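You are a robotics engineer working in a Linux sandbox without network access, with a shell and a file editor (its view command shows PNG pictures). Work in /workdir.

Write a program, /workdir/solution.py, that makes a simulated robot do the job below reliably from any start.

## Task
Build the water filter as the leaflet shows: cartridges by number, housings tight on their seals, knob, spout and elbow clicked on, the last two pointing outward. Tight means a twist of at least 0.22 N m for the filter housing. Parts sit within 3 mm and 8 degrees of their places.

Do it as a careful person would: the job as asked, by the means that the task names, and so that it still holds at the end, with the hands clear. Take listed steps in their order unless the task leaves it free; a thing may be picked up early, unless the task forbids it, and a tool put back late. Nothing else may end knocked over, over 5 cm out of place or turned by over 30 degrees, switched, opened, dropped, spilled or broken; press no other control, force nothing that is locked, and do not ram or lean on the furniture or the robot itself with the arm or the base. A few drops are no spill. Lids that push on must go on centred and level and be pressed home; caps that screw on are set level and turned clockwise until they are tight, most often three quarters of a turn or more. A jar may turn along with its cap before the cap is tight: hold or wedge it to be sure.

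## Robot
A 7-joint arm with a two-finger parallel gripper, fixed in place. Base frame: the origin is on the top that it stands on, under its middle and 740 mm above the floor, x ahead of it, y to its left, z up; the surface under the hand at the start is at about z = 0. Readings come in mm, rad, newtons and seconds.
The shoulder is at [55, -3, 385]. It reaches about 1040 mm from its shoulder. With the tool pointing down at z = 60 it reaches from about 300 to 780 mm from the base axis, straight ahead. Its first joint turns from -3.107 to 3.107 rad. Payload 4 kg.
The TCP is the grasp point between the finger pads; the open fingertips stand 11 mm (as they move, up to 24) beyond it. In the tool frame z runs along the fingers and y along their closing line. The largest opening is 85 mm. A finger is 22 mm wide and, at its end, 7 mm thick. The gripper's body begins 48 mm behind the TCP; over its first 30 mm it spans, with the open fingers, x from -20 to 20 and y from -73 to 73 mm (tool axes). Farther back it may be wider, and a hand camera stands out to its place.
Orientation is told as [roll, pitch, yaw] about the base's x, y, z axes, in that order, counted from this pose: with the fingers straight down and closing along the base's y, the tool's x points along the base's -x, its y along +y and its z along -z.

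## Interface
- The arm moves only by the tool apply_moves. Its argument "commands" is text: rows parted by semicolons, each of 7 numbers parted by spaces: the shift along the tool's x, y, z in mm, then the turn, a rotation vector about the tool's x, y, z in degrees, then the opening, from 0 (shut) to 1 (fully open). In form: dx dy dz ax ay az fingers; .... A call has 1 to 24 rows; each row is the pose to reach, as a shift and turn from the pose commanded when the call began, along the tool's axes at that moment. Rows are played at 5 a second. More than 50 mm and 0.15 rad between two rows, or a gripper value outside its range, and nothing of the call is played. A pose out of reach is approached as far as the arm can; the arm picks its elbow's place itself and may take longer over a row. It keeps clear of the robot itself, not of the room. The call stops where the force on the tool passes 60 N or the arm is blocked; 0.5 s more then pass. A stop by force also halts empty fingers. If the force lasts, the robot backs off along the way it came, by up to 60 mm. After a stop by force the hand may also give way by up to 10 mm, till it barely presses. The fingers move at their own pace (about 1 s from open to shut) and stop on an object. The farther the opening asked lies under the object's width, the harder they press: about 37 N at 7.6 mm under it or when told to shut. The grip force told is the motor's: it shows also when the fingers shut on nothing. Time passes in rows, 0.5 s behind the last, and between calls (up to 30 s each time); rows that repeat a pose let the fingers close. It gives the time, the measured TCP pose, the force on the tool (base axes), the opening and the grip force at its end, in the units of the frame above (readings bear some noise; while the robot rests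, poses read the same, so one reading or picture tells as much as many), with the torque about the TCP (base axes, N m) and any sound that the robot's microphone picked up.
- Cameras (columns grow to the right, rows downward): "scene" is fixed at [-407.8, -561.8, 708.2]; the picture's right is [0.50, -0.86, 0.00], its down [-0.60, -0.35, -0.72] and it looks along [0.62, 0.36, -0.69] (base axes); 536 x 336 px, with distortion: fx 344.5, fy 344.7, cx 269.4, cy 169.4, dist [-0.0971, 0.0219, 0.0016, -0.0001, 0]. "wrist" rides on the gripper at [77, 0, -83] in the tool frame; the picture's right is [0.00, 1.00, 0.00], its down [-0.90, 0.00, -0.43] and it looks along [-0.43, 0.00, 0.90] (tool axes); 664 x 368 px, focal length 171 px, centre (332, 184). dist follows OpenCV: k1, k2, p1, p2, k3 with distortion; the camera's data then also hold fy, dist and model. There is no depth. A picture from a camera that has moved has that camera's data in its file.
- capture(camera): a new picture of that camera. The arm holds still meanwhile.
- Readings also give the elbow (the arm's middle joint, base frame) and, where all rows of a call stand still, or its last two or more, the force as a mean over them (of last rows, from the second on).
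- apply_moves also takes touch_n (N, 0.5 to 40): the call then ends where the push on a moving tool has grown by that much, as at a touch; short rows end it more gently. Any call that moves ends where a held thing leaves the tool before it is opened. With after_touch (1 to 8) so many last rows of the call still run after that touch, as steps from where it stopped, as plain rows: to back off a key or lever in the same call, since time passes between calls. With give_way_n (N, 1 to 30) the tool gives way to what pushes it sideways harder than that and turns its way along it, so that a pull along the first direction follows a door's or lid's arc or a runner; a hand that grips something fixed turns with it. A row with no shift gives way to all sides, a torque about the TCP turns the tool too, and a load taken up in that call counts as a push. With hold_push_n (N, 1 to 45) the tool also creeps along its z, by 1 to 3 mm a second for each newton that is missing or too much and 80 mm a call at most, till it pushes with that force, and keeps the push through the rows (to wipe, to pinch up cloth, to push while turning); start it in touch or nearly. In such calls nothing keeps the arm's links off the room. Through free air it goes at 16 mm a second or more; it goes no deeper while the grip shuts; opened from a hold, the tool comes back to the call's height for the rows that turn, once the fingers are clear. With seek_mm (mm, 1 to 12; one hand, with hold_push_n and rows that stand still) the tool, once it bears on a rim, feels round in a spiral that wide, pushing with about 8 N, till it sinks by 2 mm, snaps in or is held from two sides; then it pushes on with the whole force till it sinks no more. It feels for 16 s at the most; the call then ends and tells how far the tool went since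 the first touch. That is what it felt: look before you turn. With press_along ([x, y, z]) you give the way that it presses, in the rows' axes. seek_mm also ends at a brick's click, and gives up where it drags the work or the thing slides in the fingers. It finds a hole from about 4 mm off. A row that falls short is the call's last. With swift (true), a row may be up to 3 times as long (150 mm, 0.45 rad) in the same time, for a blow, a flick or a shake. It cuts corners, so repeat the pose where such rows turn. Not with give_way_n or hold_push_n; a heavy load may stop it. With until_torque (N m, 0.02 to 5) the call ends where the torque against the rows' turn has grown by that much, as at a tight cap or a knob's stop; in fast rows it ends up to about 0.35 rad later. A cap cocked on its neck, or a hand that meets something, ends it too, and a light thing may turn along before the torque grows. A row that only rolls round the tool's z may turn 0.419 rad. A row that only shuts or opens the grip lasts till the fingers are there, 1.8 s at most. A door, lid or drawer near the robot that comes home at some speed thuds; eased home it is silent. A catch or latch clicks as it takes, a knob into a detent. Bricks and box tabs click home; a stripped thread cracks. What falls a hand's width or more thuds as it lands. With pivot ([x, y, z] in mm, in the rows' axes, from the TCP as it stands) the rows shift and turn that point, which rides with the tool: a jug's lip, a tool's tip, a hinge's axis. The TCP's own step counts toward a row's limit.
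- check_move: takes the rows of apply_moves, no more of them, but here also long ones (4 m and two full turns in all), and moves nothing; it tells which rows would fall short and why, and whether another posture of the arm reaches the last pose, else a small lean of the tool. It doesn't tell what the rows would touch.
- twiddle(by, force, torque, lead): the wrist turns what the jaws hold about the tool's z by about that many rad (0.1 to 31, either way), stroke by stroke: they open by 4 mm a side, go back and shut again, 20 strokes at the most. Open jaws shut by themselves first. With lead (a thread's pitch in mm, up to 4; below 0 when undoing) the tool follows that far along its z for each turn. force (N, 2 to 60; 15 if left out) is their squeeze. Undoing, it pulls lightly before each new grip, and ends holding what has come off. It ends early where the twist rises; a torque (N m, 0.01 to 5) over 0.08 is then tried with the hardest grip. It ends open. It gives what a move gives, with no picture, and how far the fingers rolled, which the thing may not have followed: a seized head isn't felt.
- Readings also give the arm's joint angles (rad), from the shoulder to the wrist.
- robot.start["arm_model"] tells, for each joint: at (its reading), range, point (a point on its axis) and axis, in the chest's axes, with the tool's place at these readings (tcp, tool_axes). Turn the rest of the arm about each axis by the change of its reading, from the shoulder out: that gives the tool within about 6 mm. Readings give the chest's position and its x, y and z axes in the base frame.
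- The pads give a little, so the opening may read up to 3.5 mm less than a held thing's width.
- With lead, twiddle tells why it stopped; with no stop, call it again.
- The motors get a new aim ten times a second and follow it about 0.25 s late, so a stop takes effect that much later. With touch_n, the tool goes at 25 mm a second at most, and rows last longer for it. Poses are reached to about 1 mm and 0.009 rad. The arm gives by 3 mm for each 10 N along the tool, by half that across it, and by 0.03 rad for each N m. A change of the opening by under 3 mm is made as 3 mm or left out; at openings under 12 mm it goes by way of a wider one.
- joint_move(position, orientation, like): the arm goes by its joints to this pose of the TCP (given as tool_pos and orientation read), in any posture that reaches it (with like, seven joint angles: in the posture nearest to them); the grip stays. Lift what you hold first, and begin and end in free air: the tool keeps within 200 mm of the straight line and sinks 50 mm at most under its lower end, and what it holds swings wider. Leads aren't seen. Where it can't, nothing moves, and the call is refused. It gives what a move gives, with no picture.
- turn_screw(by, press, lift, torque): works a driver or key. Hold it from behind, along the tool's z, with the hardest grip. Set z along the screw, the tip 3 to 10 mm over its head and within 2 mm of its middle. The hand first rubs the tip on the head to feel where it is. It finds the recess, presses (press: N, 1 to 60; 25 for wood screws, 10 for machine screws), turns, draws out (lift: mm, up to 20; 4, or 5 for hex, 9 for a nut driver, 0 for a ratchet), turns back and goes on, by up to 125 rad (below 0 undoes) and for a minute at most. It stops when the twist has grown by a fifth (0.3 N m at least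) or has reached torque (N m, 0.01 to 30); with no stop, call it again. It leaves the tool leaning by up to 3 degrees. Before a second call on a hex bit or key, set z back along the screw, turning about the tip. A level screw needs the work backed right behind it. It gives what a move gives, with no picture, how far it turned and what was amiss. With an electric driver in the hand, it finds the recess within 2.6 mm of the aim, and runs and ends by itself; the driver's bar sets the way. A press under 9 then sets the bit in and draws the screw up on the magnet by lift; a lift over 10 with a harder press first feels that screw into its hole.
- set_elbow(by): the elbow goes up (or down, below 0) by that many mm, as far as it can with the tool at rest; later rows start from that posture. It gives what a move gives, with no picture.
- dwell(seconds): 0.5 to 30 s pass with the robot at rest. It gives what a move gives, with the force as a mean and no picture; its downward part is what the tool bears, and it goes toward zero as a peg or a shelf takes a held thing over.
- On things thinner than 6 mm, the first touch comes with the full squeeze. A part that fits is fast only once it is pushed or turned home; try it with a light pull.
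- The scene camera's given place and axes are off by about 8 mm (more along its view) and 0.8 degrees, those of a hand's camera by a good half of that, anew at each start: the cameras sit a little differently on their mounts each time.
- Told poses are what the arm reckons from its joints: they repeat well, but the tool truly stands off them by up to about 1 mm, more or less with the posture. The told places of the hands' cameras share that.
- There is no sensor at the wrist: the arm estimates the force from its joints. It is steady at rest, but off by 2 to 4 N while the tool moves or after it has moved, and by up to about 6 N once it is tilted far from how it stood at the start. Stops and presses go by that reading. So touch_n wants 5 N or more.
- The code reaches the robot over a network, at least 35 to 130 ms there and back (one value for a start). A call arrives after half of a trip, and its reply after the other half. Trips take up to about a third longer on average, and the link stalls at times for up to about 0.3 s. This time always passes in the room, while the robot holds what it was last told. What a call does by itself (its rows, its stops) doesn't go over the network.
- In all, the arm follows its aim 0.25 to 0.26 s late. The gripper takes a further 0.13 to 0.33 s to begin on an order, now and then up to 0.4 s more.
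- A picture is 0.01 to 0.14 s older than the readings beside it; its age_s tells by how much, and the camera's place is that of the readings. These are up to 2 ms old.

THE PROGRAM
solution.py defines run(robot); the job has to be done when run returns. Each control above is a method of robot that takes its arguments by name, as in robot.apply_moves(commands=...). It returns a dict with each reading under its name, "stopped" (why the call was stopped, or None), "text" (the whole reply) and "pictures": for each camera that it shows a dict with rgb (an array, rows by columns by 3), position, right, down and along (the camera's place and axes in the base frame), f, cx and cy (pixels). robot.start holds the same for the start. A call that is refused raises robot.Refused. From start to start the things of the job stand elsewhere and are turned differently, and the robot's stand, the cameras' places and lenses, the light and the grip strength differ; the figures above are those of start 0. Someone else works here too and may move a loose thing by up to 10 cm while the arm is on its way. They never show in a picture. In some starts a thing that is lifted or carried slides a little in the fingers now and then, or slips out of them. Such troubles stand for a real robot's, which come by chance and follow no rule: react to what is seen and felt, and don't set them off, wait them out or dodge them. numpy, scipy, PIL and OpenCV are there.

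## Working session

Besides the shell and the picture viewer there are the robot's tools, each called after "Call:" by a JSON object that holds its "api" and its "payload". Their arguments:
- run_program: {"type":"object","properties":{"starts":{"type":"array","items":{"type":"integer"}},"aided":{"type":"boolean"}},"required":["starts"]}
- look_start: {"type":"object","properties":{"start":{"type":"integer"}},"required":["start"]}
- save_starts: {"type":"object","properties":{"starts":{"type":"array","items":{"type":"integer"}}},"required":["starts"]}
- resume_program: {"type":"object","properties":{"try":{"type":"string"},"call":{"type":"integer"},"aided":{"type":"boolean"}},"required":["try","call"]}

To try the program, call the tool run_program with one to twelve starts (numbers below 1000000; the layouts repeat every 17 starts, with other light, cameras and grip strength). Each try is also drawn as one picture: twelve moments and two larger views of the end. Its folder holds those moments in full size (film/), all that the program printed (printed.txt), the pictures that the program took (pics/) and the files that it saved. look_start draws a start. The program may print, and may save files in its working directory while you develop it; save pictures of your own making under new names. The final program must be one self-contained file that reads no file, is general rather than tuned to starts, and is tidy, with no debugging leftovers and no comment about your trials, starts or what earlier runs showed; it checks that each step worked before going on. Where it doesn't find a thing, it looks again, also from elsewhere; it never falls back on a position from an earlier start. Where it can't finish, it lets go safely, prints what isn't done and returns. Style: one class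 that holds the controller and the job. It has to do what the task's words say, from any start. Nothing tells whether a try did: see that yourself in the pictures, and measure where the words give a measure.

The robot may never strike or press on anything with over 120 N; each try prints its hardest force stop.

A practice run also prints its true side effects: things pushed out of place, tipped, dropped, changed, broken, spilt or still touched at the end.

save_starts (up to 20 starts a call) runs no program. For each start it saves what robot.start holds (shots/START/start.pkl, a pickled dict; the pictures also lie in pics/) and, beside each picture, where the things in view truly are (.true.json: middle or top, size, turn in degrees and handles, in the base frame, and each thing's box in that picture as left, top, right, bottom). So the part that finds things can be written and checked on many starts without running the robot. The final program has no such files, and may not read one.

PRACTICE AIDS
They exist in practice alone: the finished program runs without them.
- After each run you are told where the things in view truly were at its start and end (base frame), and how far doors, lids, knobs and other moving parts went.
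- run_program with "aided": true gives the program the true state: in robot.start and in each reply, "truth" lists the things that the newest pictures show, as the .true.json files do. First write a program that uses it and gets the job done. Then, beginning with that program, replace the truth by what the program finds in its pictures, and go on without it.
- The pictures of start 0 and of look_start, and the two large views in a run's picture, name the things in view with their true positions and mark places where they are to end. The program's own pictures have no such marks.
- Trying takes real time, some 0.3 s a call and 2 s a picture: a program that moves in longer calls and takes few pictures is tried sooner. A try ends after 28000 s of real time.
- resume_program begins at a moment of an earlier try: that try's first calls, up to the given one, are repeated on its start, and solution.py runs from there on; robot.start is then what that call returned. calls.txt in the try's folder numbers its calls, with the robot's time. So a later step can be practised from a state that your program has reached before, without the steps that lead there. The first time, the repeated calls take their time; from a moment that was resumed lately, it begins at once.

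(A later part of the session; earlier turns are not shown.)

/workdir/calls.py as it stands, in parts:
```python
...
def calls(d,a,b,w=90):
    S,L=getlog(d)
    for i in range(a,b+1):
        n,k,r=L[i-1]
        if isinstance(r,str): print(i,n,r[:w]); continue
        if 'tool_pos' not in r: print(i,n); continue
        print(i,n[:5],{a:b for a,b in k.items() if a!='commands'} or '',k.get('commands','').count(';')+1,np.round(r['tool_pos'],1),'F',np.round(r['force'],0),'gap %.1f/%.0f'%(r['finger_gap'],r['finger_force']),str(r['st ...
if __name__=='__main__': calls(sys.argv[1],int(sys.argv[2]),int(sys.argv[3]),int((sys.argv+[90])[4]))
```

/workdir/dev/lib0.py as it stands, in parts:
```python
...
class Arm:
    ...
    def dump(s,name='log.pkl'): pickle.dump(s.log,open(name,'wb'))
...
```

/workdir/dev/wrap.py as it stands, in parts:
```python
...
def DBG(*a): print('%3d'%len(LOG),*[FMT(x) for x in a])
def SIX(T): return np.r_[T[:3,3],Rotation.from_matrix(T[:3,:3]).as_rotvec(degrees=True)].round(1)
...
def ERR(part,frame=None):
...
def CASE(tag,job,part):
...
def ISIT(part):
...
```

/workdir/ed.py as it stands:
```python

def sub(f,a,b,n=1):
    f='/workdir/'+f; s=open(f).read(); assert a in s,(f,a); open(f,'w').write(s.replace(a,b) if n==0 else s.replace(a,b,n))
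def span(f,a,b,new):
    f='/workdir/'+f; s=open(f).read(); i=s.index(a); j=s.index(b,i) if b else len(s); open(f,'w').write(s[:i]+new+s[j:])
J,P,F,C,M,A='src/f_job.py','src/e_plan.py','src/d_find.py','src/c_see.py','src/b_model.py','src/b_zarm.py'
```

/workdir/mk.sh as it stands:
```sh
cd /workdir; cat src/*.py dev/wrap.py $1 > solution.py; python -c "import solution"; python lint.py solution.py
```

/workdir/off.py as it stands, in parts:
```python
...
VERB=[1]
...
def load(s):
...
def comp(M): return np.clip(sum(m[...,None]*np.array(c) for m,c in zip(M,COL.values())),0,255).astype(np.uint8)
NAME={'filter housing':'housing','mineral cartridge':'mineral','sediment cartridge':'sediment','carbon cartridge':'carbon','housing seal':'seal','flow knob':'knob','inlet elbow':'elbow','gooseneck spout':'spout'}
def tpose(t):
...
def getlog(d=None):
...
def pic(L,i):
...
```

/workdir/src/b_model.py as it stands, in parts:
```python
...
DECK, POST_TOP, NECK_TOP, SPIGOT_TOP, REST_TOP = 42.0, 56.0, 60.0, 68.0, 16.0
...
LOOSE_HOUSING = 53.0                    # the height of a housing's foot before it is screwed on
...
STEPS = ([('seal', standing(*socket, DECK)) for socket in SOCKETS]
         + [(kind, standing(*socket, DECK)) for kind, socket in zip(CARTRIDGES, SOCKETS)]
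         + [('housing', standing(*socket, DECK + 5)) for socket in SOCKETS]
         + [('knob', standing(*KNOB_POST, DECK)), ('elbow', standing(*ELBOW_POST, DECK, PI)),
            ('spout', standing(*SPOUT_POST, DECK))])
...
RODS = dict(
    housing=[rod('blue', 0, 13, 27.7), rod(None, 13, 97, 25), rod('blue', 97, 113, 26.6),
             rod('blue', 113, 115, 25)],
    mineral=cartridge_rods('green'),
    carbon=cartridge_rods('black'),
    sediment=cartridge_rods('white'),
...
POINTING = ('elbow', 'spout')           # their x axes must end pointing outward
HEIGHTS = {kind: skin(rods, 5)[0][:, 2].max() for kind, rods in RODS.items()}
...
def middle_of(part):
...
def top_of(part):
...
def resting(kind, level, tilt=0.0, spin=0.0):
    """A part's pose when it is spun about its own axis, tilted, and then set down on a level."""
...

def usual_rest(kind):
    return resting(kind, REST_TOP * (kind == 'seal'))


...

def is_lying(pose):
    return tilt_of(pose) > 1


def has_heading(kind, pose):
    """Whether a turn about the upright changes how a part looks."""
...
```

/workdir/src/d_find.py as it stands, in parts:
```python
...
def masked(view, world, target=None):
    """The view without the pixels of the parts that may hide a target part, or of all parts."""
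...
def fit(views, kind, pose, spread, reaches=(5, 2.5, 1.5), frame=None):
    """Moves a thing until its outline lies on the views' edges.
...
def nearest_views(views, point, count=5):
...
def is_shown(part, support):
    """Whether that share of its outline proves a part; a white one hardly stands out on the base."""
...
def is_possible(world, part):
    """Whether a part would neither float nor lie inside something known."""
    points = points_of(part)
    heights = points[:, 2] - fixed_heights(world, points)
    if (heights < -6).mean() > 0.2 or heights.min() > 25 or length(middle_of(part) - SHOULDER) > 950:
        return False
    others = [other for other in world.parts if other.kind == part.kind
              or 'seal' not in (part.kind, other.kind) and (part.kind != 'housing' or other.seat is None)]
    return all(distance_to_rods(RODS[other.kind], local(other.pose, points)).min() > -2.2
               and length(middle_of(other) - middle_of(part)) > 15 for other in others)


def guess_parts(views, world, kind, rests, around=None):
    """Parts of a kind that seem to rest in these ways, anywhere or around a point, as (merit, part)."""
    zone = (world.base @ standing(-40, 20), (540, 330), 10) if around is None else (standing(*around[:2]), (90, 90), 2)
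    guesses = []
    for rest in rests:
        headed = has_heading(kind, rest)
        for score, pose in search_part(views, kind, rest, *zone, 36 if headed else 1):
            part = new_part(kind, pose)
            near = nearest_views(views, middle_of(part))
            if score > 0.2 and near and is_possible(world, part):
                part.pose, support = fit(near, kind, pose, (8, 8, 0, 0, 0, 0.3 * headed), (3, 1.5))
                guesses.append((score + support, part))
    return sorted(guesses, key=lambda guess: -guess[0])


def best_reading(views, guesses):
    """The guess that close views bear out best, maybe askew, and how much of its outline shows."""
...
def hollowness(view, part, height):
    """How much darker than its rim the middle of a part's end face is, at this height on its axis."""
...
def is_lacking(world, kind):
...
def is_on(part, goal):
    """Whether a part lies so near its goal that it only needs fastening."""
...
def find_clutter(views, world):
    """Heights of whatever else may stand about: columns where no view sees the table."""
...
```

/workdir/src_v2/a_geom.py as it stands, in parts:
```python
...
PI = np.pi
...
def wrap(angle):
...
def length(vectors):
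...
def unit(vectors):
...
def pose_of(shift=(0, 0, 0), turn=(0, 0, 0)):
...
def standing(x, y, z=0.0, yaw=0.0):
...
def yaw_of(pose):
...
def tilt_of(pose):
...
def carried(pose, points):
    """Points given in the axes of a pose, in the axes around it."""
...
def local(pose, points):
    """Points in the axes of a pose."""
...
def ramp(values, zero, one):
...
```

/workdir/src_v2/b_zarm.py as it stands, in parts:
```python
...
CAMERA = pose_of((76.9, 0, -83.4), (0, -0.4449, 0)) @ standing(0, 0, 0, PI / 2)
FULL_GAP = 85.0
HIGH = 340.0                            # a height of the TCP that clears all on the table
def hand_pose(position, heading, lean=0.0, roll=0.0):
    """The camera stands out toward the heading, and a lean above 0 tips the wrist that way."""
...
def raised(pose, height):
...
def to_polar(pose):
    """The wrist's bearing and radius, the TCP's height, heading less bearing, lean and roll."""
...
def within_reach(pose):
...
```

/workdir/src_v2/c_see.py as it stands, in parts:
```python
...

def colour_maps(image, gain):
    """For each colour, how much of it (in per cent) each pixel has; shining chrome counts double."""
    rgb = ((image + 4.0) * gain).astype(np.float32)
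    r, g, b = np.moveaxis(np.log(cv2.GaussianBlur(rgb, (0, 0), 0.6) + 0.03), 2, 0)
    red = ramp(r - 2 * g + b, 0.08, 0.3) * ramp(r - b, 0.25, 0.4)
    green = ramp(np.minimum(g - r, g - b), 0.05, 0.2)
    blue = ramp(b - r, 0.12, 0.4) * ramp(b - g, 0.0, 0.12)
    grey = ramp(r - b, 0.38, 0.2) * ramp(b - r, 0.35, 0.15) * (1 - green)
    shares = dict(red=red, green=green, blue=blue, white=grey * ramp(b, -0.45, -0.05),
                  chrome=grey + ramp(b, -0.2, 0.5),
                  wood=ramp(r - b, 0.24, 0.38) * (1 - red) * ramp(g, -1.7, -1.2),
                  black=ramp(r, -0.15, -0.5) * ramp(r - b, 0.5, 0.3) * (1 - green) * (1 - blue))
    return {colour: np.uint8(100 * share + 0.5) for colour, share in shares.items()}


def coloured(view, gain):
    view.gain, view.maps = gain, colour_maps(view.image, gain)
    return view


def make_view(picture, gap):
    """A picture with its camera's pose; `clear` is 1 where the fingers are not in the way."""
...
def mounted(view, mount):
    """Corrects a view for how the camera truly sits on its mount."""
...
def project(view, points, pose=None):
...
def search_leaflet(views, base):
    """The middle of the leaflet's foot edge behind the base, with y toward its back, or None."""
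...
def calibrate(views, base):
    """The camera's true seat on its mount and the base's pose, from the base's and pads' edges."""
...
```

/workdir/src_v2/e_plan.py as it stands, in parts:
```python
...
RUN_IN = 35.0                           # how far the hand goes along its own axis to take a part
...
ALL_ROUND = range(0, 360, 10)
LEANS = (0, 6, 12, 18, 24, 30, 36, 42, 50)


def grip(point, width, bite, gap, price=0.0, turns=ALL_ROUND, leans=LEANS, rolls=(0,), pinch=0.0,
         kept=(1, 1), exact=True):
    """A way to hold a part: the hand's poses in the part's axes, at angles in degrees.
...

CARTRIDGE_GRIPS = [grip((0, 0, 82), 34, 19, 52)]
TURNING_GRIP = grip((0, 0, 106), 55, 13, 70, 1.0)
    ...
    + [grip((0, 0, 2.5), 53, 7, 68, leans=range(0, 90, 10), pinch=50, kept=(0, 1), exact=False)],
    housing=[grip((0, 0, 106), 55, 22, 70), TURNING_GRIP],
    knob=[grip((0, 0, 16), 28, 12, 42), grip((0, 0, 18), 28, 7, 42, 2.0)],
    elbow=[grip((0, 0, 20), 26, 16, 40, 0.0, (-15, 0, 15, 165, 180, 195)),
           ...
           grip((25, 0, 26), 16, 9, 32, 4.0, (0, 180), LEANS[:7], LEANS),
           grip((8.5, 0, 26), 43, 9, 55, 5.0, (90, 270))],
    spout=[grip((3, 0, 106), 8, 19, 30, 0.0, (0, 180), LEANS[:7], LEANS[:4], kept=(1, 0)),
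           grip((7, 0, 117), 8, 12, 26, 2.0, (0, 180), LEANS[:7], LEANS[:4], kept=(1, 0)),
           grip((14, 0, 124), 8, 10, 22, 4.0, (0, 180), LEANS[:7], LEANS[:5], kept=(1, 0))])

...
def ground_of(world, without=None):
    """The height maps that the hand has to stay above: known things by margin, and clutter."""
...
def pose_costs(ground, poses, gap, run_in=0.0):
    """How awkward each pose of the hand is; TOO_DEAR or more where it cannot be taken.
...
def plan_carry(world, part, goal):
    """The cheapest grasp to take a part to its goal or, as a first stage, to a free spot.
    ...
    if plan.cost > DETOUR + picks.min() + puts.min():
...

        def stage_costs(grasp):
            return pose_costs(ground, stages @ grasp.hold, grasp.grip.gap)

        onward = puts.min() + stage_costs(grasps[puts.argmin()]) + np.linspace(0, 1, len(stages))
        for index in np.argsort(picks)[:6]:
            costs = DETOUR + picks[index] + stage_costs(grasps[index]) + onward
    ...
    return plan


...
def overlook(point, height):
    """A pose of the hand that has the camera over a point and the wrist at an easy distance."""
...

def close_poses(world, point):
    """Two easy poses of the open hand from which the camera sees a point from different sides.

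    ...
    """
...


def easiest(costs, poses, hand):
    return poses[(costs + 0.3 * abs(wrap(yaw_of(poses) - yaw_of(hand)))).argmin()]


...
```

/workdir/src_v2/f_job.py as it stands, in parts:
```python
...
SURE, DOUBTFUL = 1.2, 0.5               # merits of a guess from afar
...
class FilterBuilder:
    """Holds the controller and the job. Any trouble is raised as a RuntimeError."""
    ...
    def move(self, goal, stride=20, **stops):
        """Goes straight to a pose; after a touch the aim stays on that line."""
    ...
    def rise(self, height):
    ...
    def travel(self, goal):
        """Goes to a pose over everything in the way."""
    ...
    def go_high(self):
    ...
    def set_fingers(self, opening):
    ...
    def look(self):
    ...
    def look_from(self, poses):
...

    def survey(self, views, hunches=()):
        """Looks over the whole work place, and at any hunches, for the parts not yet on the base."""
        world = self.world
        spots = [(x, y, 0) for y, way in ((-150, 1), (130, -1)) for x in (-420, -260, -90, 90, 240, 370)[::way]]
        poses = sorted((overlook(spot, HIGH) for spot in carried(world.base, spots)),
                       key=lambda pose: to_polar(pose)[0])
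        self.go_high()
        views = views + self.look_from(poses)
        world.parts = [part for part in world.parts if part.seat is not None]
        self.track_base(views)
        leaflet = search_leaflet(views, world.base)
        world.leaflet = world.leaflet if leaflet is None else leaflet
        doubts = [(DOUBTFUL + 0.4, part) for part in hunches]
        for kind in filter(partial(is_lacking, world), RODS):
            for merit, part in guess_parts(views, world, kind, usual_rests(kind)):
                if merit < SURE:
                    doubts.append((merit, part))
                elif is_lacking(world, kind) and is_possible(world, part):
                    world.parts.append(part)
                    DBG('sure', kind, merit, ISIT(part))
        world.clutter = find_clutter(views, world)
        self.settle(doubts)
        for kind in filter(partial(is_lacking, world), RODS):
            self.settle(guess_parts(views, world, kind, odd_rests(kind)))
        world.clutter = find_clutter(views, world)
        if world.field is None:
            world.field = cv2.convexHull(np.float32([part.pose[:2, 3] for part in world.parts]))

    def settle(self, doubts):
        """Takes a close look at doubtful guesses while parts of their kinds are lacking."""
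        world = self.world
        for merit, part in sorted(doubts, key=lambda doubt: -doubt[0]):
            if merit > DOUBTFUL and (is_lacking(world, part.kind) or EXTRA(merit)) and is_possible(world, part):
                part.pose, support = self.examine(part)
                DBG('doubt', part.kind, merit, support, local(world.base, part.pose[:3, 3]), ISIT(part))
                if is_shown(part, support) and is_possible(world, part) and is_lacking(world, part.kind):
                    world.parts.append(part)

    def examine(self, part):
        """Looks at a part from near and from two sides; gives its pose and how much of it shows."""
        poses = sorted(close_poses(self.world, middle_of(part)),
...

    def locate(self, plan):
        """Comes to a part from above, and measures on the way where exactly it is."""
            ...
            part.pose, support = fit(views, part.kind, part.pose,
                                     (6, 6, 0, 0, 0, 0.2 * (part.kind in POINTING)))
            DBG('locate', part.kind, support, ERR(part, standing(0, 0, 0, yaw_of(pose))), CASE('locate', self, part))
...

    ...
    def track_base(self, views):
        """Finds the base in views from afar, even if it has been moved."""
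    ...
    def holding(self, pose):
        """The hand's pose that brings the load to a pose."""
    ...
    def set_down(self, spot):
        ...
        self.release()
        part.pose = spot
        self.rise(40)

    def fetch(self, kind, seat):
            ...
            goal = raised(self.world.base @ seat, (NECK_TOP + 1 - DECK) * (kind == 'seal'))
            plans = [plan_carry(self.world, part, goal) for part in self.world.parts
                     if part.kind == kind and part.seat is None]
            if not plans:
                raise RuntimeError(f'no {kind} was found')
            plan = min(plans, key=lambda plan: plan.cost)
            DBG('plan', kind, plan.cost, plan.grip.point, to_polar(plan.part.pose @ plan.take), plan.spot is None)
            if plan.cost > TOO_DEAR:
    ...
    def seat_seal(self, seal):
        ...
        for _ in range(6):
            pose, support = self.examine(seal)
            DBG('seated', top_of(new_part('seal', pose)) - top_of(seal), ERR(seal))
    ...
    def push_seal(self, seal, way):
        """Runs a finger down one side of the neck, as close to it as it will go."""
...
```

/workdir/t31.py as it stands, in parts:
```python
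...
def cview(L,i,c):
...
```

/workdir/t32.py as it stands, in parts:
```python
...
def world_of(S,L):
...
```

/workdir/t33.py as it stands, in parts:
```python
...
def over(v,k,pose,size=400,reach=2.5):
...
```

View /workdir/v/a.png

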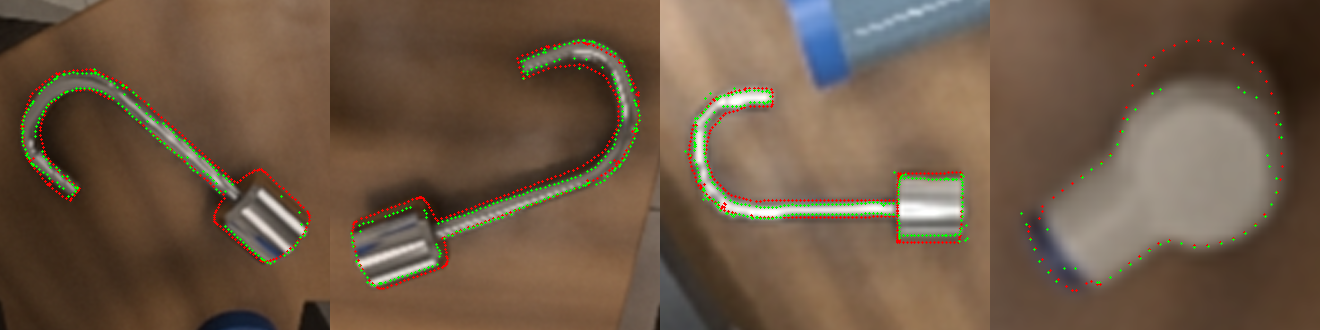

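```bash
cd /workdir && cat > t34.py <<'E'
exec(open('t33.py').read().rsplit("if __name__",1)[0])
S,L=getlog('026_start0'); ims=[]
T=[tpose(t)[1] for t in L[82][2]['truth'] if 'elbow' in t['name']][0]
cs=[c for c in S['cases'] if c['kind']=='elbow']
print([(c['tag'],c['i'],SIX(np.linalg.inv(T)@c['pose'])) for c in cs])
c=cs[1]; v=cview(L,c['i'],c); print(to_polar(c['hand']))
ims=[over(v,'elbow',T,368),over(v,'elbow',c['pose'],368),np.ascontiguousarray(v.image[:,:,::-1])]
cv2.imwrite('v/a.png',np.hstack(ims))
E
python t34.py; python calls.py 026_start0 80 83
```

```text
[('examine', 62, array([-0.57, -1.02,  0.  ,  0.  ,  0.  ,  2.07])), ('locate', 83, array([ 4.47, -3.25,  0.  ,  0.  ,  0.  ,  4.4 ]))]
[ -0.05 348.49 124.     0.13   0.     0.  ]
80 capture
81 apply  24 [398.5 -55.2 340.1] F [ 0. -1.  2.] gap 40.0/0  
82 apply  11 [407.7 -16.8 124. ] F [-0.  1.  0.] gap 40.0/0  
83 capture
```

View /workdir/v/a.png

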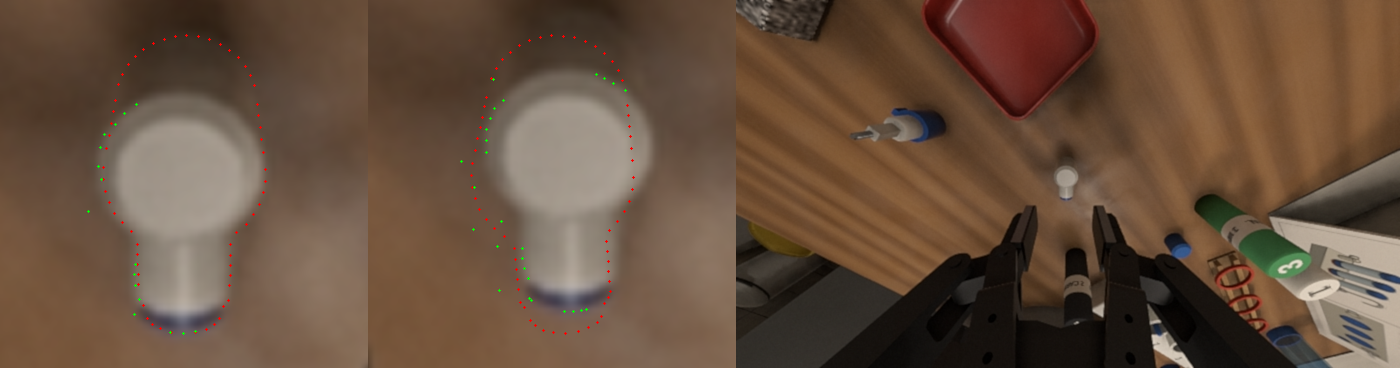

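```bash
cd /workdir && cat >> t34.py <<'E'
uv=project(v,carried(T,(0,0,36))).round().astype(int); print(uv,c['gain'])
r,g,b=np.moveaxis(np.log((v.image+4.)*c['gain']+.03),2,0)
sl=(uv[1],slice(uv[0]-22,uv[0]+23,2))
print(b[sl]); print((r-b)[sl]); print(v.maps['white'][sl])
E
python t34.py; cat t23.py | head -50; cat t22.py | head -40
```

```text
[('examine', 62, array([-0.57, -1.02,  0.  ,  0.  ,  0.  ,  2.07])), ('locate', 83, array([ 4.47, -3.25,  0.  ,  0.  ,  0.  ,  4.4 ]))]
[ -0.05 348.49 124.     0.13   0.     0.  ]
[330 178] [0.01 0.01 0.01]
[-0.18 -0.17 -0.14 -0.14 -0.14  0.16  0.44  0.64  0.63  0.63  0.63  0.65  0.65  0.66  0.68  0.67  0.55  0.15 -0.04 -0.08 -0.06  0.    0.  ]
[ 0.35  0.32  0.3   0.28  0.26  0.08 -0.01 -0.03 -0.03 -0.02 -0.03 -0.03 -0.03 -0.03 -0.04 -0.03  0.01  0.14  0.24  0.26  0.25  0.2   0.2 ]
[ 15  23  34  42  61 100 100 100 100 100 100 100 100 100 100 100 100 100  80  65  76  96  97]
exec(open('t22.py').read().split("if __name__=='__main__':\n  ims")[0])
import os
if not os.path.exists('data/spout.pkl'):
    D=[]
    for d in sorted(glob.glob('runs/02[02]_*')):
        try: S,L=getlog('/workdir/'+d)
        except Exception: continue
        cs=[c for c in S['cases'] if c['kind']=='spout' and c['tag']!='load']
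        for n,c in enumerate(cs):
            if c['tag']=='locate' and not(n and cs[n-1]['tag']=='locate' and c['i']-cs[n-1]['i']<4): continue
            T=truth_of(L,c['i'],'spout'); T=T[0] if T and length(T[0][:3,3]-c['pose'][:3,3])<15 else None
            D.append((d[5:],c,T,[(pic(L,i),[l[2]['finger_gap'] for l in L[:i] if 'finger_gap' in l[2]][-1]) for i in (prev_capture(L,c['i']),c['i'])]))
    pickle.dump(D,open('data/spout.pkl','wb'))
D=pickle.load(open('data/spout.pkl','rb'))
def V(c,ps):
    o=[]
    for p,g in ps: v=mounted(make_view(p,g),c['mount']); coloured(v,c['gain']); o.append(v)
    return o
def ev(name,verb=0):
    R={'examine':[],'locate':[]};F=[]
    for d,c,T,ps in D:
        vs=V(c,ps); q,s=fit(vs,'spout',c['pose'],(6,6,0,0,0,0.3))
        if T is None: F.append(s)
        else: R[c['tag']].append(np.r_[s,SIX(np.linalg.inv(T)@q)[[0,1,5]],local(standing(*q[:3,3],yaw_of(c['hand'])),T[:3,3])[:2]])
    print(name,'false',np.sort(F)[-3:])
    for k,r in R.items():
        r=np.array(r); print('  ',k,len(r),'sup',np.sort(r[:,0])[:4],'mean',r[:,1:].mean(0),'sd',r[:,1:].std(0))
        if verb and k=='locate': print(r)
if __name__=='__main__':
    RODS['spout'][0].hides=True; ev('old')
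    RODS['spout'][0].hides=False; ev('new',1)
    for r in (3,4):
        for p in RODS['spout'][4:]: p.radius=r
        ev('r%s'%r)
exec(open('t20.py').read().split("if __name")[0])
def truth_of(L,i,kind):
    T=[tpose(t)[1] for t in L[i-1][2]['truth'] if NAME.get(t['name'])==kind and t['tilt']<3]; return T
def prev_capture(L,i):
    return max(j for j in range(1,i) if L[j-1][0]=='capture')
def cview2(L,c,i):
    gap=[l[2]['finger_gap'] for l in L[:i] if 'finger_gap' in l[2]][-1]
    return cview(L,dict(c,i=i,gap=gap))
if __name__=='__main__':
  ims=[]
  for d in ('2','14','15','12'):
    S,L=getlog('022_start'+d)
    for c in S['cases']:
        if c['kind']=='spout' and c['tag']=='examine':
            T=truth_of(L,c['i'],'spout')
            if T and length(T[0][:3,3]-c['pose'][:3,3])<26:
                print(d,SIX(np.linalg.inv(T[0])@c['pose']))
                for i in (prev_capture(L,c['i']),c['i']): ims.append(crop(cview2(L,c,i),'spout',T[0],300,False))
                break
  cv2.imwrite('v/a.png',tiles(ims,4))
```

```bash
cd /workdir && cat > t35.py <<'E'
exec(open('off.py').read()); import os; VERB[0]=0
def truth_of(L,i,kind): return [tpose(t)[1] for t in L[i-1][2]['truth'] if NAME.get(t['name'])==kind and t['tilt']<3]
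def prev_capture(L,i): return max(j for j in range(1,i) if L[j-1][0]=='capture')
if not os.path.exists('data/white.pkl'):
    D=[]
    for d in sorted(glob.glob('runs/02[0-6]_*')):
        try: S,L=getlog('/workdir/'+d); cs=[c for c in S['cases'] if c['kind'] in('elbow','sediment') and c['tag'] in('locate','examine')]
        except Exception: continue
        for n,c in enumerate(cs):
            first=c['tag']=='locate' and not(n and cs[n-1]['tag']=='locate' and c['i']-cs[n-1]['i']<4)
            T=truth_of(L,c['i'],c['kind']); T=T[0] if T and length(T[0][:3,3]-c['pose'][:3,3])<15 else None
            c['tag']+='1'*first+'D'*int(c['pose'][2,3]>30)
            D.append((d[5:],c,T,[(pic(L,i),[l[2]['finger_gap'] for l in L[:i] if 'finger_gap' in l[2]][-1]) for i in (prev_capture(L,c['i']),c['i'])[first:]]))
    pickle.dump(D,open('data/white.pkl','wb'))
D=pickle.load(open('data/white.pkl','rb'))
src=open('src/c_see.py').read(); src=src[src.index('def colour_maps'):src.index('def coloured')]
def ev(name):
    exec(src.replace('white=grey * ramp(b, -0.45, -0.05)','white='+name),globals())
    R={};F=[]; rng=np.random.default_rng(0)
    for d,c,T,ps in D:
        vs=[coloured(mounted(make_view(p,g),c['mount']),c['gain']) for p,g in ps]
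        q,s=fit(vs,c['kind'],c['pose'] if T is None else T@standing(*rng.normal(0,1.5,2),0,rng.normal(0,.05)),(6,6,0,0,0,0.3*(c['kind']=='elbow')))
        if T is None: F.append(s)
        else: R.setdefault(c['kind']+' '+c['tag'],[]).append(np.r_[s,local(standing(*q[:3,3],yaw_of(c['hand'])),T[:3,3])[:2],SIX(np.linalg.inv(T)@q)[5]])
    print(name,'false',np.sort(F)[-4:])
    for k,r in sorted(R.items()):
        r=np.array(r); print('  ',k,len(r),'sup',np.sort(r[:,0])[:4],'mean',r[:,1:].mean(0),'sd',r[:,1:].std(0))
for n in sys.argv[1:]: ev(n)
E
python t35.py 'grey * ramp(b, -0.45, -0.05)' 'grey * (ramp(b, -0.45, -0.05) + ramp(b, 0, 1))' 'grey * (ramp(b, -0.45, -0.05) + ramp(b, 0, 0.6))' 'grey * ramp(b, -0.45, -0.05)*(1+ramp(r-b,0.22,0.05))'
```

```text
grey * ramp(b, -0.45, -0.05) false [0.17 0.17 0.18 0.23]
   elbow examine 8 sup [0.65 0.66 0.67 0.71] mean [-1.05 -0.24  0.27] sd [0.22 0.68 0.4 ]
   elbow examineD 14 sup [0.18 0.3  0.38 0.4 ] mean [-0.1   0.24 -0.69] sd [0.49 1.03 1.43]
   elbow locate1 55 sup [0.21 0.46 0.47 0.56] mean [ 0.46 -0.19  0.2 ] sd [0.77 0.83 1.12]
   sediment examine 13 sup [0.71 0.71 0.72 0.73] mean [-0.03  0.09 -0.19] sd [0.71 0.61 2.88]
   sediment locate1 54 sup [0.47 0.51 0.53 0.56] mean [-0.35  0.   -0.03] sd [0.64 0.54 2.8 ]
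grey * (ramp(b, -0.45, -0.05) + ramp(b, 0, 1)) false [0.19 0.19 0.2  0.28]
   elbow examine 8 sup [0.68 0.72 0.73 0.78] mean [-1.03 -0.24  0.46] sd [0.22 0.69 0.38]
   elbow examineD 14 sup [0.25 0.36 0.45 0.47] mean [-0.11 -0.01 -0.19] sd [0.52 0.73 0.41]
   elbow locate1 55 sup [0.46 0.48 0.54 0.58] mean [ 0.38 -0.14 -0.21] sd [0.74 0.71 2.  ]
   sediment examine 13 sup [0.72 0.73 0.73 0.75] mean [-0.03  0.09 -0.19] sd [0.72 0.61 2.88]
   sediment locate1 54 sup [0.49 0.51 0.54 0.56] mean [-0.31  0.03 -0.03] sd [0.65 0.54 2.8 ]
grey * (ramp(b, -0.45, -0.05) + ramp(b, 0, 0.6)) false [0.19 0.19 0.19 0.27]
   elbow examine 8 sup [0.7  0.72 0.73 0.78] mean [-1.03 -0.24  0.41] sd [0.23 0.7  0.38]
   elbow examineD 14 sup [0.28 0.38 0.48 0.49] mean [-0.09 -0.07 -0.11] sd [0.49 0.73 0.43]
   elbow locate1 55 sup [0.46 0.48 0.54 0.57] mean [ 0.39 -0.14 -0.22] sd [0.76 0.7  2.01]
   sediment examine 13 sup [0.72 0.73 0.74 0.75] mean [-0.01  0.09 -0.19] sd [0.73 0.61 2.88]
   sediment locate1 54 sup [0.51 0.55 0.56 0.56] mean [-0.3   0.04 -0.03] sd [0.66 0.55 2.8 ]
grey * ramp(b, -0.45, -0.05)*(1+ramp(r-b,0.22,0.05)) false [0.19 0.21 0.22 0.24]
   elbow examine 8 sup [0.68 0.72 0.74 0.77] mean [-1.03 -0.24  0.48] sd [0.23 0.69 0.38]
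   elbow examineD 14 sup [0.25 0.33 0.4  0.44] mean [-0.09  0.06 -0.36] sd [0.5  0.68 0.49]
   elbow locate1 55 sup [0.46 0.48 0.5  0.6 ] mean [ 0.41 -0.14 -0.51] sd [0.73 0.7  3.13]
   sediment examine 13 sup [0.69 0.71 0.73 0.74] mean [-0.02  0.1  -0.19] sd [0.73 0.61 2.88]
   sediment locate1 54 sup [0.51 0.52 0.55 0.55] mean [-0.27  0.06 -0.03] sd [0.66 0.55 2.8 ]
```

```bash
cd /workdir && cat > t36.py <<'E'
exec(open('off.py').read()); VERB[0]=0
src=open('src/c_see.py').read(); src=src[src.index('def colour_maps'):src.index('def coloured')]
R=[]
for d in sorted(glob.glob('/workdir/runs/02[56]_*')):
    S,L=getlog(d); c=S['cases'][0]; idx=[j for j in range(1,len(L)) if L[j-1][0]=='capture']
    b=[t for j in idx[:12] for t in L[j-1][2]['truth'] if 'base' in t['name']][0]; B=standing(*b['centre'][:2],0,np.radians(b['yaw'])); row=[]
    held=[j for j in idx if L[j-2][2].get('finger_force',0)>4 and L[j-2][2]['finger_gap']>3]
    for name in ('grey * ramp(b, -0.45, -0.05)','grey * (ramp(b, -0.45, -0.05) + ramp(b, 0, 0.6))'):
        exec(src.replace('white=grey * ramp(b, -0.45, -0.05)','white='+name),globals())
        vs=[coloured(make_view(pic(L,j),85),c['gain']) for j in idx[:12]]
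        m,q,s=calibrate(nearest_views(vs[:6],B[:3,3],3)+vs[6:],B@standing(3,-3,0,.02))
        hs=[fit([coloured(mounted(make_view(pic(L,j),L[j-2][2]['finger_gap']),m),c['gain'])],'base',q,(2,2,0,0,0,.01),(8,4,2,1.5)) for j in held[:6]]
        row.append(np.r_[s,SIX(np.linalg.inv(B)@q)[[0,1,5]],m[:3,3],np.mean([np.r_[h[1],local(q,h[0][:3,3])[:2]] for h in hs],0) if hs else np.zeros(3)])
    print(d[-12:],row[0][[0,7]],row[1]-row[0])
E
python t36.py
```

```text
025_start104 [0.96 0.97] [ 0.03  0.    0.    0.    0.    0.01 -0.    0.01  0.    0.  ]
025_start107 [0.95 0.84] [ 0.04 -0.    0.02 -0.    0.01 -0.01 -0.01  0.04  0.01  0.  ]
025_start108 [0.86 0.82] [ 0.13  0.01  0.   -0.   -0.   -0.05 -0.01  0.05 -0.   -0.01]
025_start111 [0.99 0.9 ] [ 0.01  0.    0.    0.   -0.    0.   -0.    0.01  0.   -0.  ]
025_start112 [0.88 0.83] [ 0.11 -0.    0.02 -0.   -0.   -0.05 -0.02  0.07  0.04 -0.04]
025_start115 [0.97 0.82] [ 0.02 -0.    0.   -0.   -0.   -0.   -0.    0.04 -0.   -0.  ]
025_start118 [0.96 0.85] [ 0.04 -0.    0.02  0.   -0.   -0.03 -0.03  0.02 -0.01 -0.01]
/025_start15 [0.93 0.79] [ 0.06 -0.01 -0.02 -0.02  0.04 -0.11  0.01  0.05  0.45 -0.36]
s/026_start0 [0.89 0.  ] [ 0.1  -0.    0.02 -0.    0.   -0.01 -0.02  0.    0.    0.  ]
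/026_start12 [0.89 0.  ] [ 0.1  -0.    0.   -0.02  0.01 -0.14 -0.05  0.    0.    0.  ]
s/026_start3 [0.92 0.  ] [ 0.07  0.    0.02  0.01  0.02 -0.04 -0.03  0.    0.    0.  ]
s/026_start7 [0.99 0.  ] [ 0.   -0.    0.    0.   -0.   -0.01 -0.    0.    0.    0.  ]
```

```bash
cd /workdir && cat > /tmp/e.py <<'E'
exec(open('/workdir/ed.py').read())
sub(C,'''    shares = dict(red=red, green=green, blue=blue, white=grey * ramp(b, -0.45, -0.05),
                  chrome=grey + ramp(b, -0.2, 0.5),
''','''    shares = dict(red=red, green=green, blue=blue, chrome=grey + ramp(b, -0.2, 0.5),
                  white=grey * (ramp(b, -0.45, -0.05) + ramp(b, 0, 0.6)),
''')
sub(C,"shining chrome counts double","bright white and chrome count double")
span(M,'def usual_rest(kind):','def is_lying','''def rests_of(kind):
    """How a part usually rests, and then how it may have come to rest after a slip."""
    if kind == 'seal':
        return ([resting(kind, REST_TOP), resting(kind, NECK_TOP)]
                + [resting(kind, level, tilt) for level in (0, DECK) for tilt in (0, 0.45, 0.9, 1.3)])
    ways = dict(spout=[(1.65, -PI / 2), (1.65, PI / 2), (1.15, 0)],
                elbow=[(PI / 2, -1.38), (PI / 2, 1.38), (PI / 2, 0)]).get(kind, [(PI / 2, 0)])
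    return ([resting(kind, 0), resting(kind, LOOSE_HOUSING if kind == 'housing' else DECK)]
            + [resting(kind, level, *way) for level in (0, DECK) for way in ways])


''')
sub(F,"(90, 90), 2)","(24, 24), 1)")
span(P,'def close_poses(','def easiest(','''def view_costs(world, poses, point):
    """How poorly the camera sees a point from each pose of the open hand, and the ways to the camera."""
    eyes = poses @ CAMERA
    x, y, z = np.array([local(eye, point) for eye in eyes]).T
    hidden = (abs(x) > z) | (y < -0.85 * z) | (y > 0.1 * z)
    return pose_costs(ground_of(world), poses, FULL_GAP) + z / 30 + 30 * hidden, eyes[:, :3, 3] - point


def close_poses(world, point):
    """Two easy poses that show a point from different sides, above any part whose place is not known."""
    level = max([point[2]] + [HEIGHTS[kind] for kind in RODS if is_lacking(world, kind)])
    poses = np.array([within_reach(hand_pose((*point[:2], height), heading) @ pose_of((-15, 0, 0)))
                      for height in (level + 80, level + 140, HIGH) for heading in np.radians(ALL_ROUND)])
    costs, ways = view_costs(world, poses, point)
    sides = unit(ways[:, :2])
    pairs = costs + costs[:, None] + 8 * np.maximum(sides @ sides.T, -0.5)
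    return poses[list(np.unravel_index(pairs.argmin(), pairs.shape))]


def facing_pose(world, point, normal):
    """An easy pose that shows an upright face at a point."""
    poses = np.array([within_reach(hand_pose(point + out * normal + (0, 0, height), heading))
                      for height in (60, 110, 170) for out in (0, 50, 100)
                      for heading in np.radians(ALL_ROUND[::2])])
    costs, ways = view_costs(world, poses, point)
    return poses[(costs - 25 * unit(ways) @ normal).argmin()]


''')
sub(P,"LEANS = (0, 6, 12, 18, 24, 30, 36, 42, 50)\n","LEANS = (0, 6, 12, 18, 24, 30, 36, 42, 50)\n")
sub(P,'''CARTRIDGE_GRIPS = [grip((0, 0, 82), 34, 19, 52)]''','''righting_grip = partial(grip, price=3.0, leans=(30, 38, 46, 54), exact=False)
CARTRIDGE_GRIPS = [grip((0, 0, 82), 34, 19, 52), righting_grip((0, 0, 70), 34, 7, 52)]''')
sub(P,"housing=[grip((0, 0, 106), 55, 22, 70), TURNING_GRIP],","housing=[grip((0, 0, 106), 55, 22, 70), TURNING_GRIP, righting_grip((0, 0, 75), 50, 12, 70)],")
sub(P,"grip((0, 0, 18), 28, 7, 42, 2.0)],","grip((0, 0, 18), 28, 7, 42, 2.0), righting_grip((0, 0, 15), 28, 4, 42)],")
sub(P,"           grip((8.5, 0, 26), 43, 9, 55, 5.0, (90, 270))],","           grip((8.5, 0, 26), 43, 9, 55, 5.0, (90, 270)),\n           righting_grip((8.5, 0, 25), 43, 0.5, 55, turns=(90, 270), rolls=(0, 11), kept=(1, 0))],")
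sub(P,"LEANS[:7], LEANS[:5], kept=(1, 0))])","LEANS[:7], LEANS[:5], kept=(1, 0)),\n           righting_grip((0, 0, 16), 32, 6, 48, turns=(90, 270))])")
sub(P,"return pose_costs(ground, stages @ grasp.hold, grasp.grip.gap)","return pose_costs(ground, stages @ grasp.hold, grasp.grip.gap, RUN_IN)")
sub(P,"np.argsort(picks)[:6]","np.argsort(picks)[:12]")
span(J,'    def survey(self','    def locate(','''    def survey(self, views, hunches=()):
        """Looks over the whole work place for the parts that are not yet on the base.

        A hunch is a part as it might be after a trouble; all of its kind get a close look.
        """
        world = self.world
        spots = [(x, y, 0) for y, way in ((-150, 1), (130, -1)) for x in (-420, -260, -90, 90, 240, 370)[::way]]
        poses = sorted((overlook(spot, HIGH) for spot in carried(world.base, spots)),
                       key=lambda pose: to_polar(pose)[0])
        self.go_high()
        views = views + self.look_from(poses)
        world.parts = [part for part in world.parts if part.seat is not None]
        self.track_base(views)
        leaflet = search_leaflet(views, world.base)
        world.leaflet = world.leaflet if leaflet is None else leaflet
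        doubts = []
        for kind in RODS:
            if is_lacking(world, kind) and all(hunch.kind != kind for hunch in hunches):
                for merit, part in guess_parts(views, world, kind, rests_of(kind)[:1]):
                    if merit < SURE:
                        doubts.append((merit, part))
                    elif is_lacking(world, kind) and is_possible(world, part):
                        world.parts.append(part)
                        DBG('sure', kind, merit, ISIT(part))
        world.clutter = find_clutter(views, world)
        self.settle(doubts)
        for kind in filter(partial(is_lacking, world), RODS):
            self.settle([(np.inf, hunch) for hunch in hunches if hunch.kind == kind]
                        + guess_parts(views, world, kind, rests_of(kind)))
        world.clutter = find_clutter(views, world)
        if world.field is None:
            world.field = cv2.convexHull(np.float32([part.pose[:2, 3] for part in world.parts]))
        for part in world.parts:
            if is_lying(part.pose) and part.kind not in ('seal', *POINTING):
                self.tell_ends(part)

    def settle(self, doubts):
        """Takes a close look at doubtful guesses while parts of their kinds are lacking."""
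        world = self.world
        for merit, guess in sorted(doubts, key=lambda doubt: -doubt[0]):
            if merit > DOUBTFUL and is_lacking(world, guess.kind) and is_possible(world, guess):
                views = self.close_views(guess)
                others = guess_parts(views, world, guess.kind, rests_of(guess.kind), middle_of(guess))
                part, support = best_reading(views, [guess] + [other for _, other in others[:3]])
                DBG('doubt', part.kind, merit, support, local(world.base, middle_of(part)), tilt_of(part.pose), ERR(part))
                if is_shown(part, support) and is_possible(world, part):
                    world.parts.append(part)

    def close_views(self, part):
        """Looks at a part from near and from two sides."""
        poses = sorted(close_poses(self.world, middle_of(part)),
                       key=lambda pose: abs(to_polar(pose)[3] - to_polar(self.hand)[3]))
        self.opening = FULL_GAP
        views = [masked(view, self.world, part) for view in self.look_from(poses)]
        DBG('close', CASE('examine', self, part))
        return views

    def tell_ends(self, part):
        """Looks at both ends of a lying round part; its foot is the hollow one."""
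        height, readings = HEIGHTS[part.kind], []
        for end, way in ((0, -1), (height, 1)):
            self.travel(facing_pose(self.world, carried(part.pose, (0, 0, end)), way * part.pose[:3, 2]))
            view = self.look()
            part.pose = fit([view], part.kind, part.pose, (3, 3, 0, 0, 0, 0.1))[0]
            readings.append(hollowness(view, part, end))
            DBG('end', part.kind, end, readings[-1], CASE('end%d' % end, self, part))
        if readings[1] > readings[0]:
            part.pose = part.pose @ pose_of((0, 0, height), (PI, 0, 0))

''')
sub(J,"(6, 6, 0, 0, 0, 0.2 * (part.kind in POINTING)))","(6, 6, 0, 0, 0, 0.2 * has_heading(part.kind, part.pose)))")
sub(J,'''        part.pose = spot
        self.rise(40)
''','''        part.pose = spot
        self.move(within_reach(self.aim @ pose_of((0, 0, -50))))
''')
sub(J,'''            plans = [plan_carry(self.world, part, goal) for part in self.world.parts
                     if part.kind == kind and part.seat is None]
            if not plans:
                raise RuntimeError(f'no {kind} was found')
            plan = min(plans, key=lambda plan: plan.cost)
''','''            loose = [part for part in self.world.parts if part.kind == kind and part.seat is None]
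            in_the_way = [part for part in loose if length(part.pose[:2, 3] - goal[:2, 3]) < 60]
            if not loose:
                raise RuntimeError(f'no {kind} was found')
            plan = min((plan_carry(self.world, part, goal) for part in in_the_way or loose),
                       key=lambda plan: plan.cost)
''')
span(J,"            pose, support = self.examine(seal)","        return False\n\n    def push_seal",'''            found, support = best_reading(self.close_views(seal), [seal])
            DBG('seated', top_of(found) - top_of(seal), ERR(seal))
            if not is_shown(found, support) or not is_on(found, seal.pose):
                break
            if top_of(found) < top_of(seal) + 3:
                return True
            self.push_seal(seal, unit(found.pose[:3, 2] * (-1, -1, 0)))
''')
span(J,"            pose, support = self.examine(part)","                return False\n        if abs(self.touch_top",'''            found, support = best_reading(self.close_views(part), [part])
            DBG('pointing', np.degrees(wrap(yaw_of(found.pose) - yaw_of(part.pose))), support, ERR(part))
            if is_shown(found, support) and abs(wrap(yaw_of(found.pose) - yaw_of(part.pose))) > 0.09:
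''')
E
python /tmp/e.py; grep -n "def is_possible" -A12 src/d_find.py | head -3
cat > dev/x4.py <<'E'
# drops chosen parts once in mid carry, to exercise the recovery
_take=FilterBuilder.take; DROPPED=set(); RNG=[]
def take(self,plan):
    _take(self,plan); k=plan.part.kind
    if not RNG: RNG.append(np.random.default_rng(int(abs(self.robot.start['tool_pos'][0])*10)))
    rng=RNG[0]
    if k not in DROPPED:
        DROPPED.add(k)
        if rng.random()<DROP_P.get(k,0.6):
            self.rise(rng.uniform(5,25)); DBG('DROP',k)
            if k=='seal':
                self.travel(self.holding(self.world.base@standing(rng.uniform(-130,130),rng.uniform(0,100),100)))
            else:
                p=self.aim; lean=to_polar(p)[4]
                self.move(within_reach(p@pose_of(turn=(0,(0.5 if HEIGHTS[k]>50 else 0.9),0)))) 
            load,self.load=self.load,None; self.set_fingers(load.width+14); self.rise(30); self.robot.dwell(seconds=1)
            raise RuntimeError('dev drop')
FilterBuilder.take=take
DROP_P=dict(sediment=.4,carbon=.4,mineral=.3)
ATTEMPTS=5
WATCH=lambda:0
E
./mk.sh dev/x4.py
```

```text
144:def is_possible(world, part):
145-    """Whether a part would neither float nor lie inside something known."""
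146-    points = points_of(part)
```

```bash
cd /workdir && cat > t37.py <<'E'
exec(open('t32.py').read().rsplit("if __name__",1)[0]); import os
if not os.path.exists('data/lying.pkl'):
  W=[]
  for s in (0,3,7,12):
    S,L=getlog(f'026_start{s}'); w,views=world_of(S,L)
    for k in RODS:
        for m,p in guess_parts(views,w,k,rests_of(k)):
            if m>0.9 and is_lacking(w,k) and is_possible(w,p): w.parts.append(p)
    w.clutter=find_clutter(views,w); w.field=cv2.convexHull(np.float32([p.pose[:2,3] for p in w.parts])); W.append((s,w))
  pickle.dump(W,open('data/lying.pkl','wb'))
for s,w in pickle.load(open('data/lying.pkl','rb')):
    for p in w.parts:
        if is_lying(p.pose) or p.kind=='seal' and p.pose[2,3]<10:
            seat=[q for k,q in STEPS if k==p.kind][0]
            for flip in range(1+(p.kind not in POINTING+('seal',))):
                if flip: p.pose=p.pose@pose_of((0,0,HEIGHTS[p.kind]),(PI,0,0))
                t=time.time(); pl=plan_carry(w,p,raised(w.base@seat,19*(p.kind=='seal')))
                print(s,p.kind,'cost %.1f'%pl.cost,pl.grip.point,to_polar(p.pose@pl.take)[[1,3,4,5]],None if pl.spot is None else (to_polar(pl.spot@pl.hold)[[1,3,4]],round(length(pl.spot[:3,3]-p.pose[:3,3]))),'%.1fs'%(time.time()-t))
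E
python t37.py
```

```text
0 mineral cost 1325.7 (0, 0, 70) [306.56  -0.4   -0.53  -0.62] (array([463.64,   1.02,   0.94]), 104) 1.0s
0 mineral cost 39.6 (0, 0, 70) [652.83  -0.12   0.63   0.  ] (array([365.79,  -1.79,  -0.94]), 59) 0.8s
0 seal cost 10.8 (0, 24.6, 3.14) [376.56   2.66   0.1    0.  ] None 0.5s
0 spout cost 10000.1 (3, 0, 106) [936.94   1.56   0.     1.65] None 0.6s
3 housing cost 23.1 (0, 0, 106) [506.07   0.75  -1.05   0.  ] None 0.8s
3 housing cost 10000.0 (0, 0, 106) [1097.4     0.32    1.57    0.  ] None 0.5s
3 housing cost 1001.7 (0, 0, 75) [574.33  -0.64  -0.53  -0.62] (array([464.97,  -1.57,   0.94]), 217) 0.8s
3 housing cost 10000.0 (0, 0, 106) [944.6   -0.38   1.57   0.  ] None 0.5s
3 mineral cost 29.1 (0, 0, 70) [380.11  -1.84  -0.91   0.  ] (array([328.01,   1.34,   0.66]), 333) 0.6s
3 mineral cost 562.3 (0, 0, 70) [504.33   2.58  -0.62  -0.21] (array([319.26,  -1.25,   0.94]), 378) 0.6s
3 carbon cost 30.9 (0, 0, 70) [322.93  -2.21  -0.63   0.  ] (array([274.75,  -1.39,   0.94]), 114) 0.6s
3 carbon cost 1909.4 (0, 0, 70) [263.36  -0.16   0.53   0.62] (array([274.75,   1.76,  -0.94]), 211) 0.6s
3 elbow cost 46.9 (8.5, 0, 25) [273.11   0.48   0.62   0.04] (array([308.39,  -1.66,  -0.94]), 329) 0.7s
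7 housing cost 5709.5 (0, 0, 75) [294.73  -1.89  -0.53  -0.62] (array([597.19,   0.17,   0.94]), 344) 1.0s
7 housing cost 1399.8 (0, 0, 75) [323.78   2.    -0.53   0.62] (array([597.19,   0.17,   0.94]), 249) 1.0s
7 mineral cost 837.0 (0, 0, 70) [580.5    0.68  -0.59   0.42] (array([597.31,   1.18,   0.94]), 169) 0.6s
7 mineral cost 10000.8 (0, 0, 82) [978.89  -2.75   1.47   3.14] None 0.3s
7 carbon cost 27.9 (0, 0, 70) [552.21   2.03  -0.77   0.  ] (array([663.3 ,   0.65,   0.8 ]), 17) 0.9s
7 carbon cost 26.4 (0, 0, 70) [553.91  -2.04  -0.77   0.  ] (array([631.64,   0.8 ,   0.8 ]), 17) 0.9s
7 sediment cost 30.2 (0, 0, 70) [490.76   1.22  -0.63   0.  ] (array([630.16,   1.1 ,   0.94]), 71) 0.7s
7 sediment cost 891.5 (0, 0, 70) [698.17   0.32   0.59  -0.42] (array([564.65,  -1.8 ,  -0.94]), 17) 0.7s
7 knob cost 467.9 (0, 0, 15) [705.35   1.15   0.62  -0.21] (array([567.48,  -1.88,  -0.94]), 265) 0.7s
7 knob cost 3105.0 (0, 0, 15) [699.57   1.96  -0.62  -0.21] None 0.6s
7 spout cost 2936.8 (14, 0, 124) [252.21  -2.17  -0.63  -0.42] (array([465.59,  -0.07,   0.52]), 268) 0.8s
12 housing cost 2902.5 (0, 0, 106) [614.34  -2.61  -0.78  -0.78] None 0.8s
12 housing cost 719.4 (0, 0, 75) [247.16  -0.9   -0.59  -0.42] (array([655.2 ,   0.31,   0.94]), 147) 0.7s
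12 housing cost 34.0 (0, 0, 75) [438.12   2.49  -0.62   0.21] (array([591.62,   0.3 ,   0.94]), 223) 0.8s
12 housing cost 3526.9 (0, 0, 75) [263.5   -1.44  -0.59  -0.42] (array([655.2 ,   0.31,   0.94]), 243) 0.8s
12 elbow cost 27.7 (0, 0, 24) [689.59   2.14   0.67   0.34] (array([313.69,   0.47,  -0.87]), 269) 0.7s
12 spout cost 10000.2 (3, 0, 106) [302.5    1.98   0.     1.65] None 0.3s<sys>:0: UserWarning: Gimbal lock detected. Setting third angle to zero since it is not possible to uniquely determine all angles.
```

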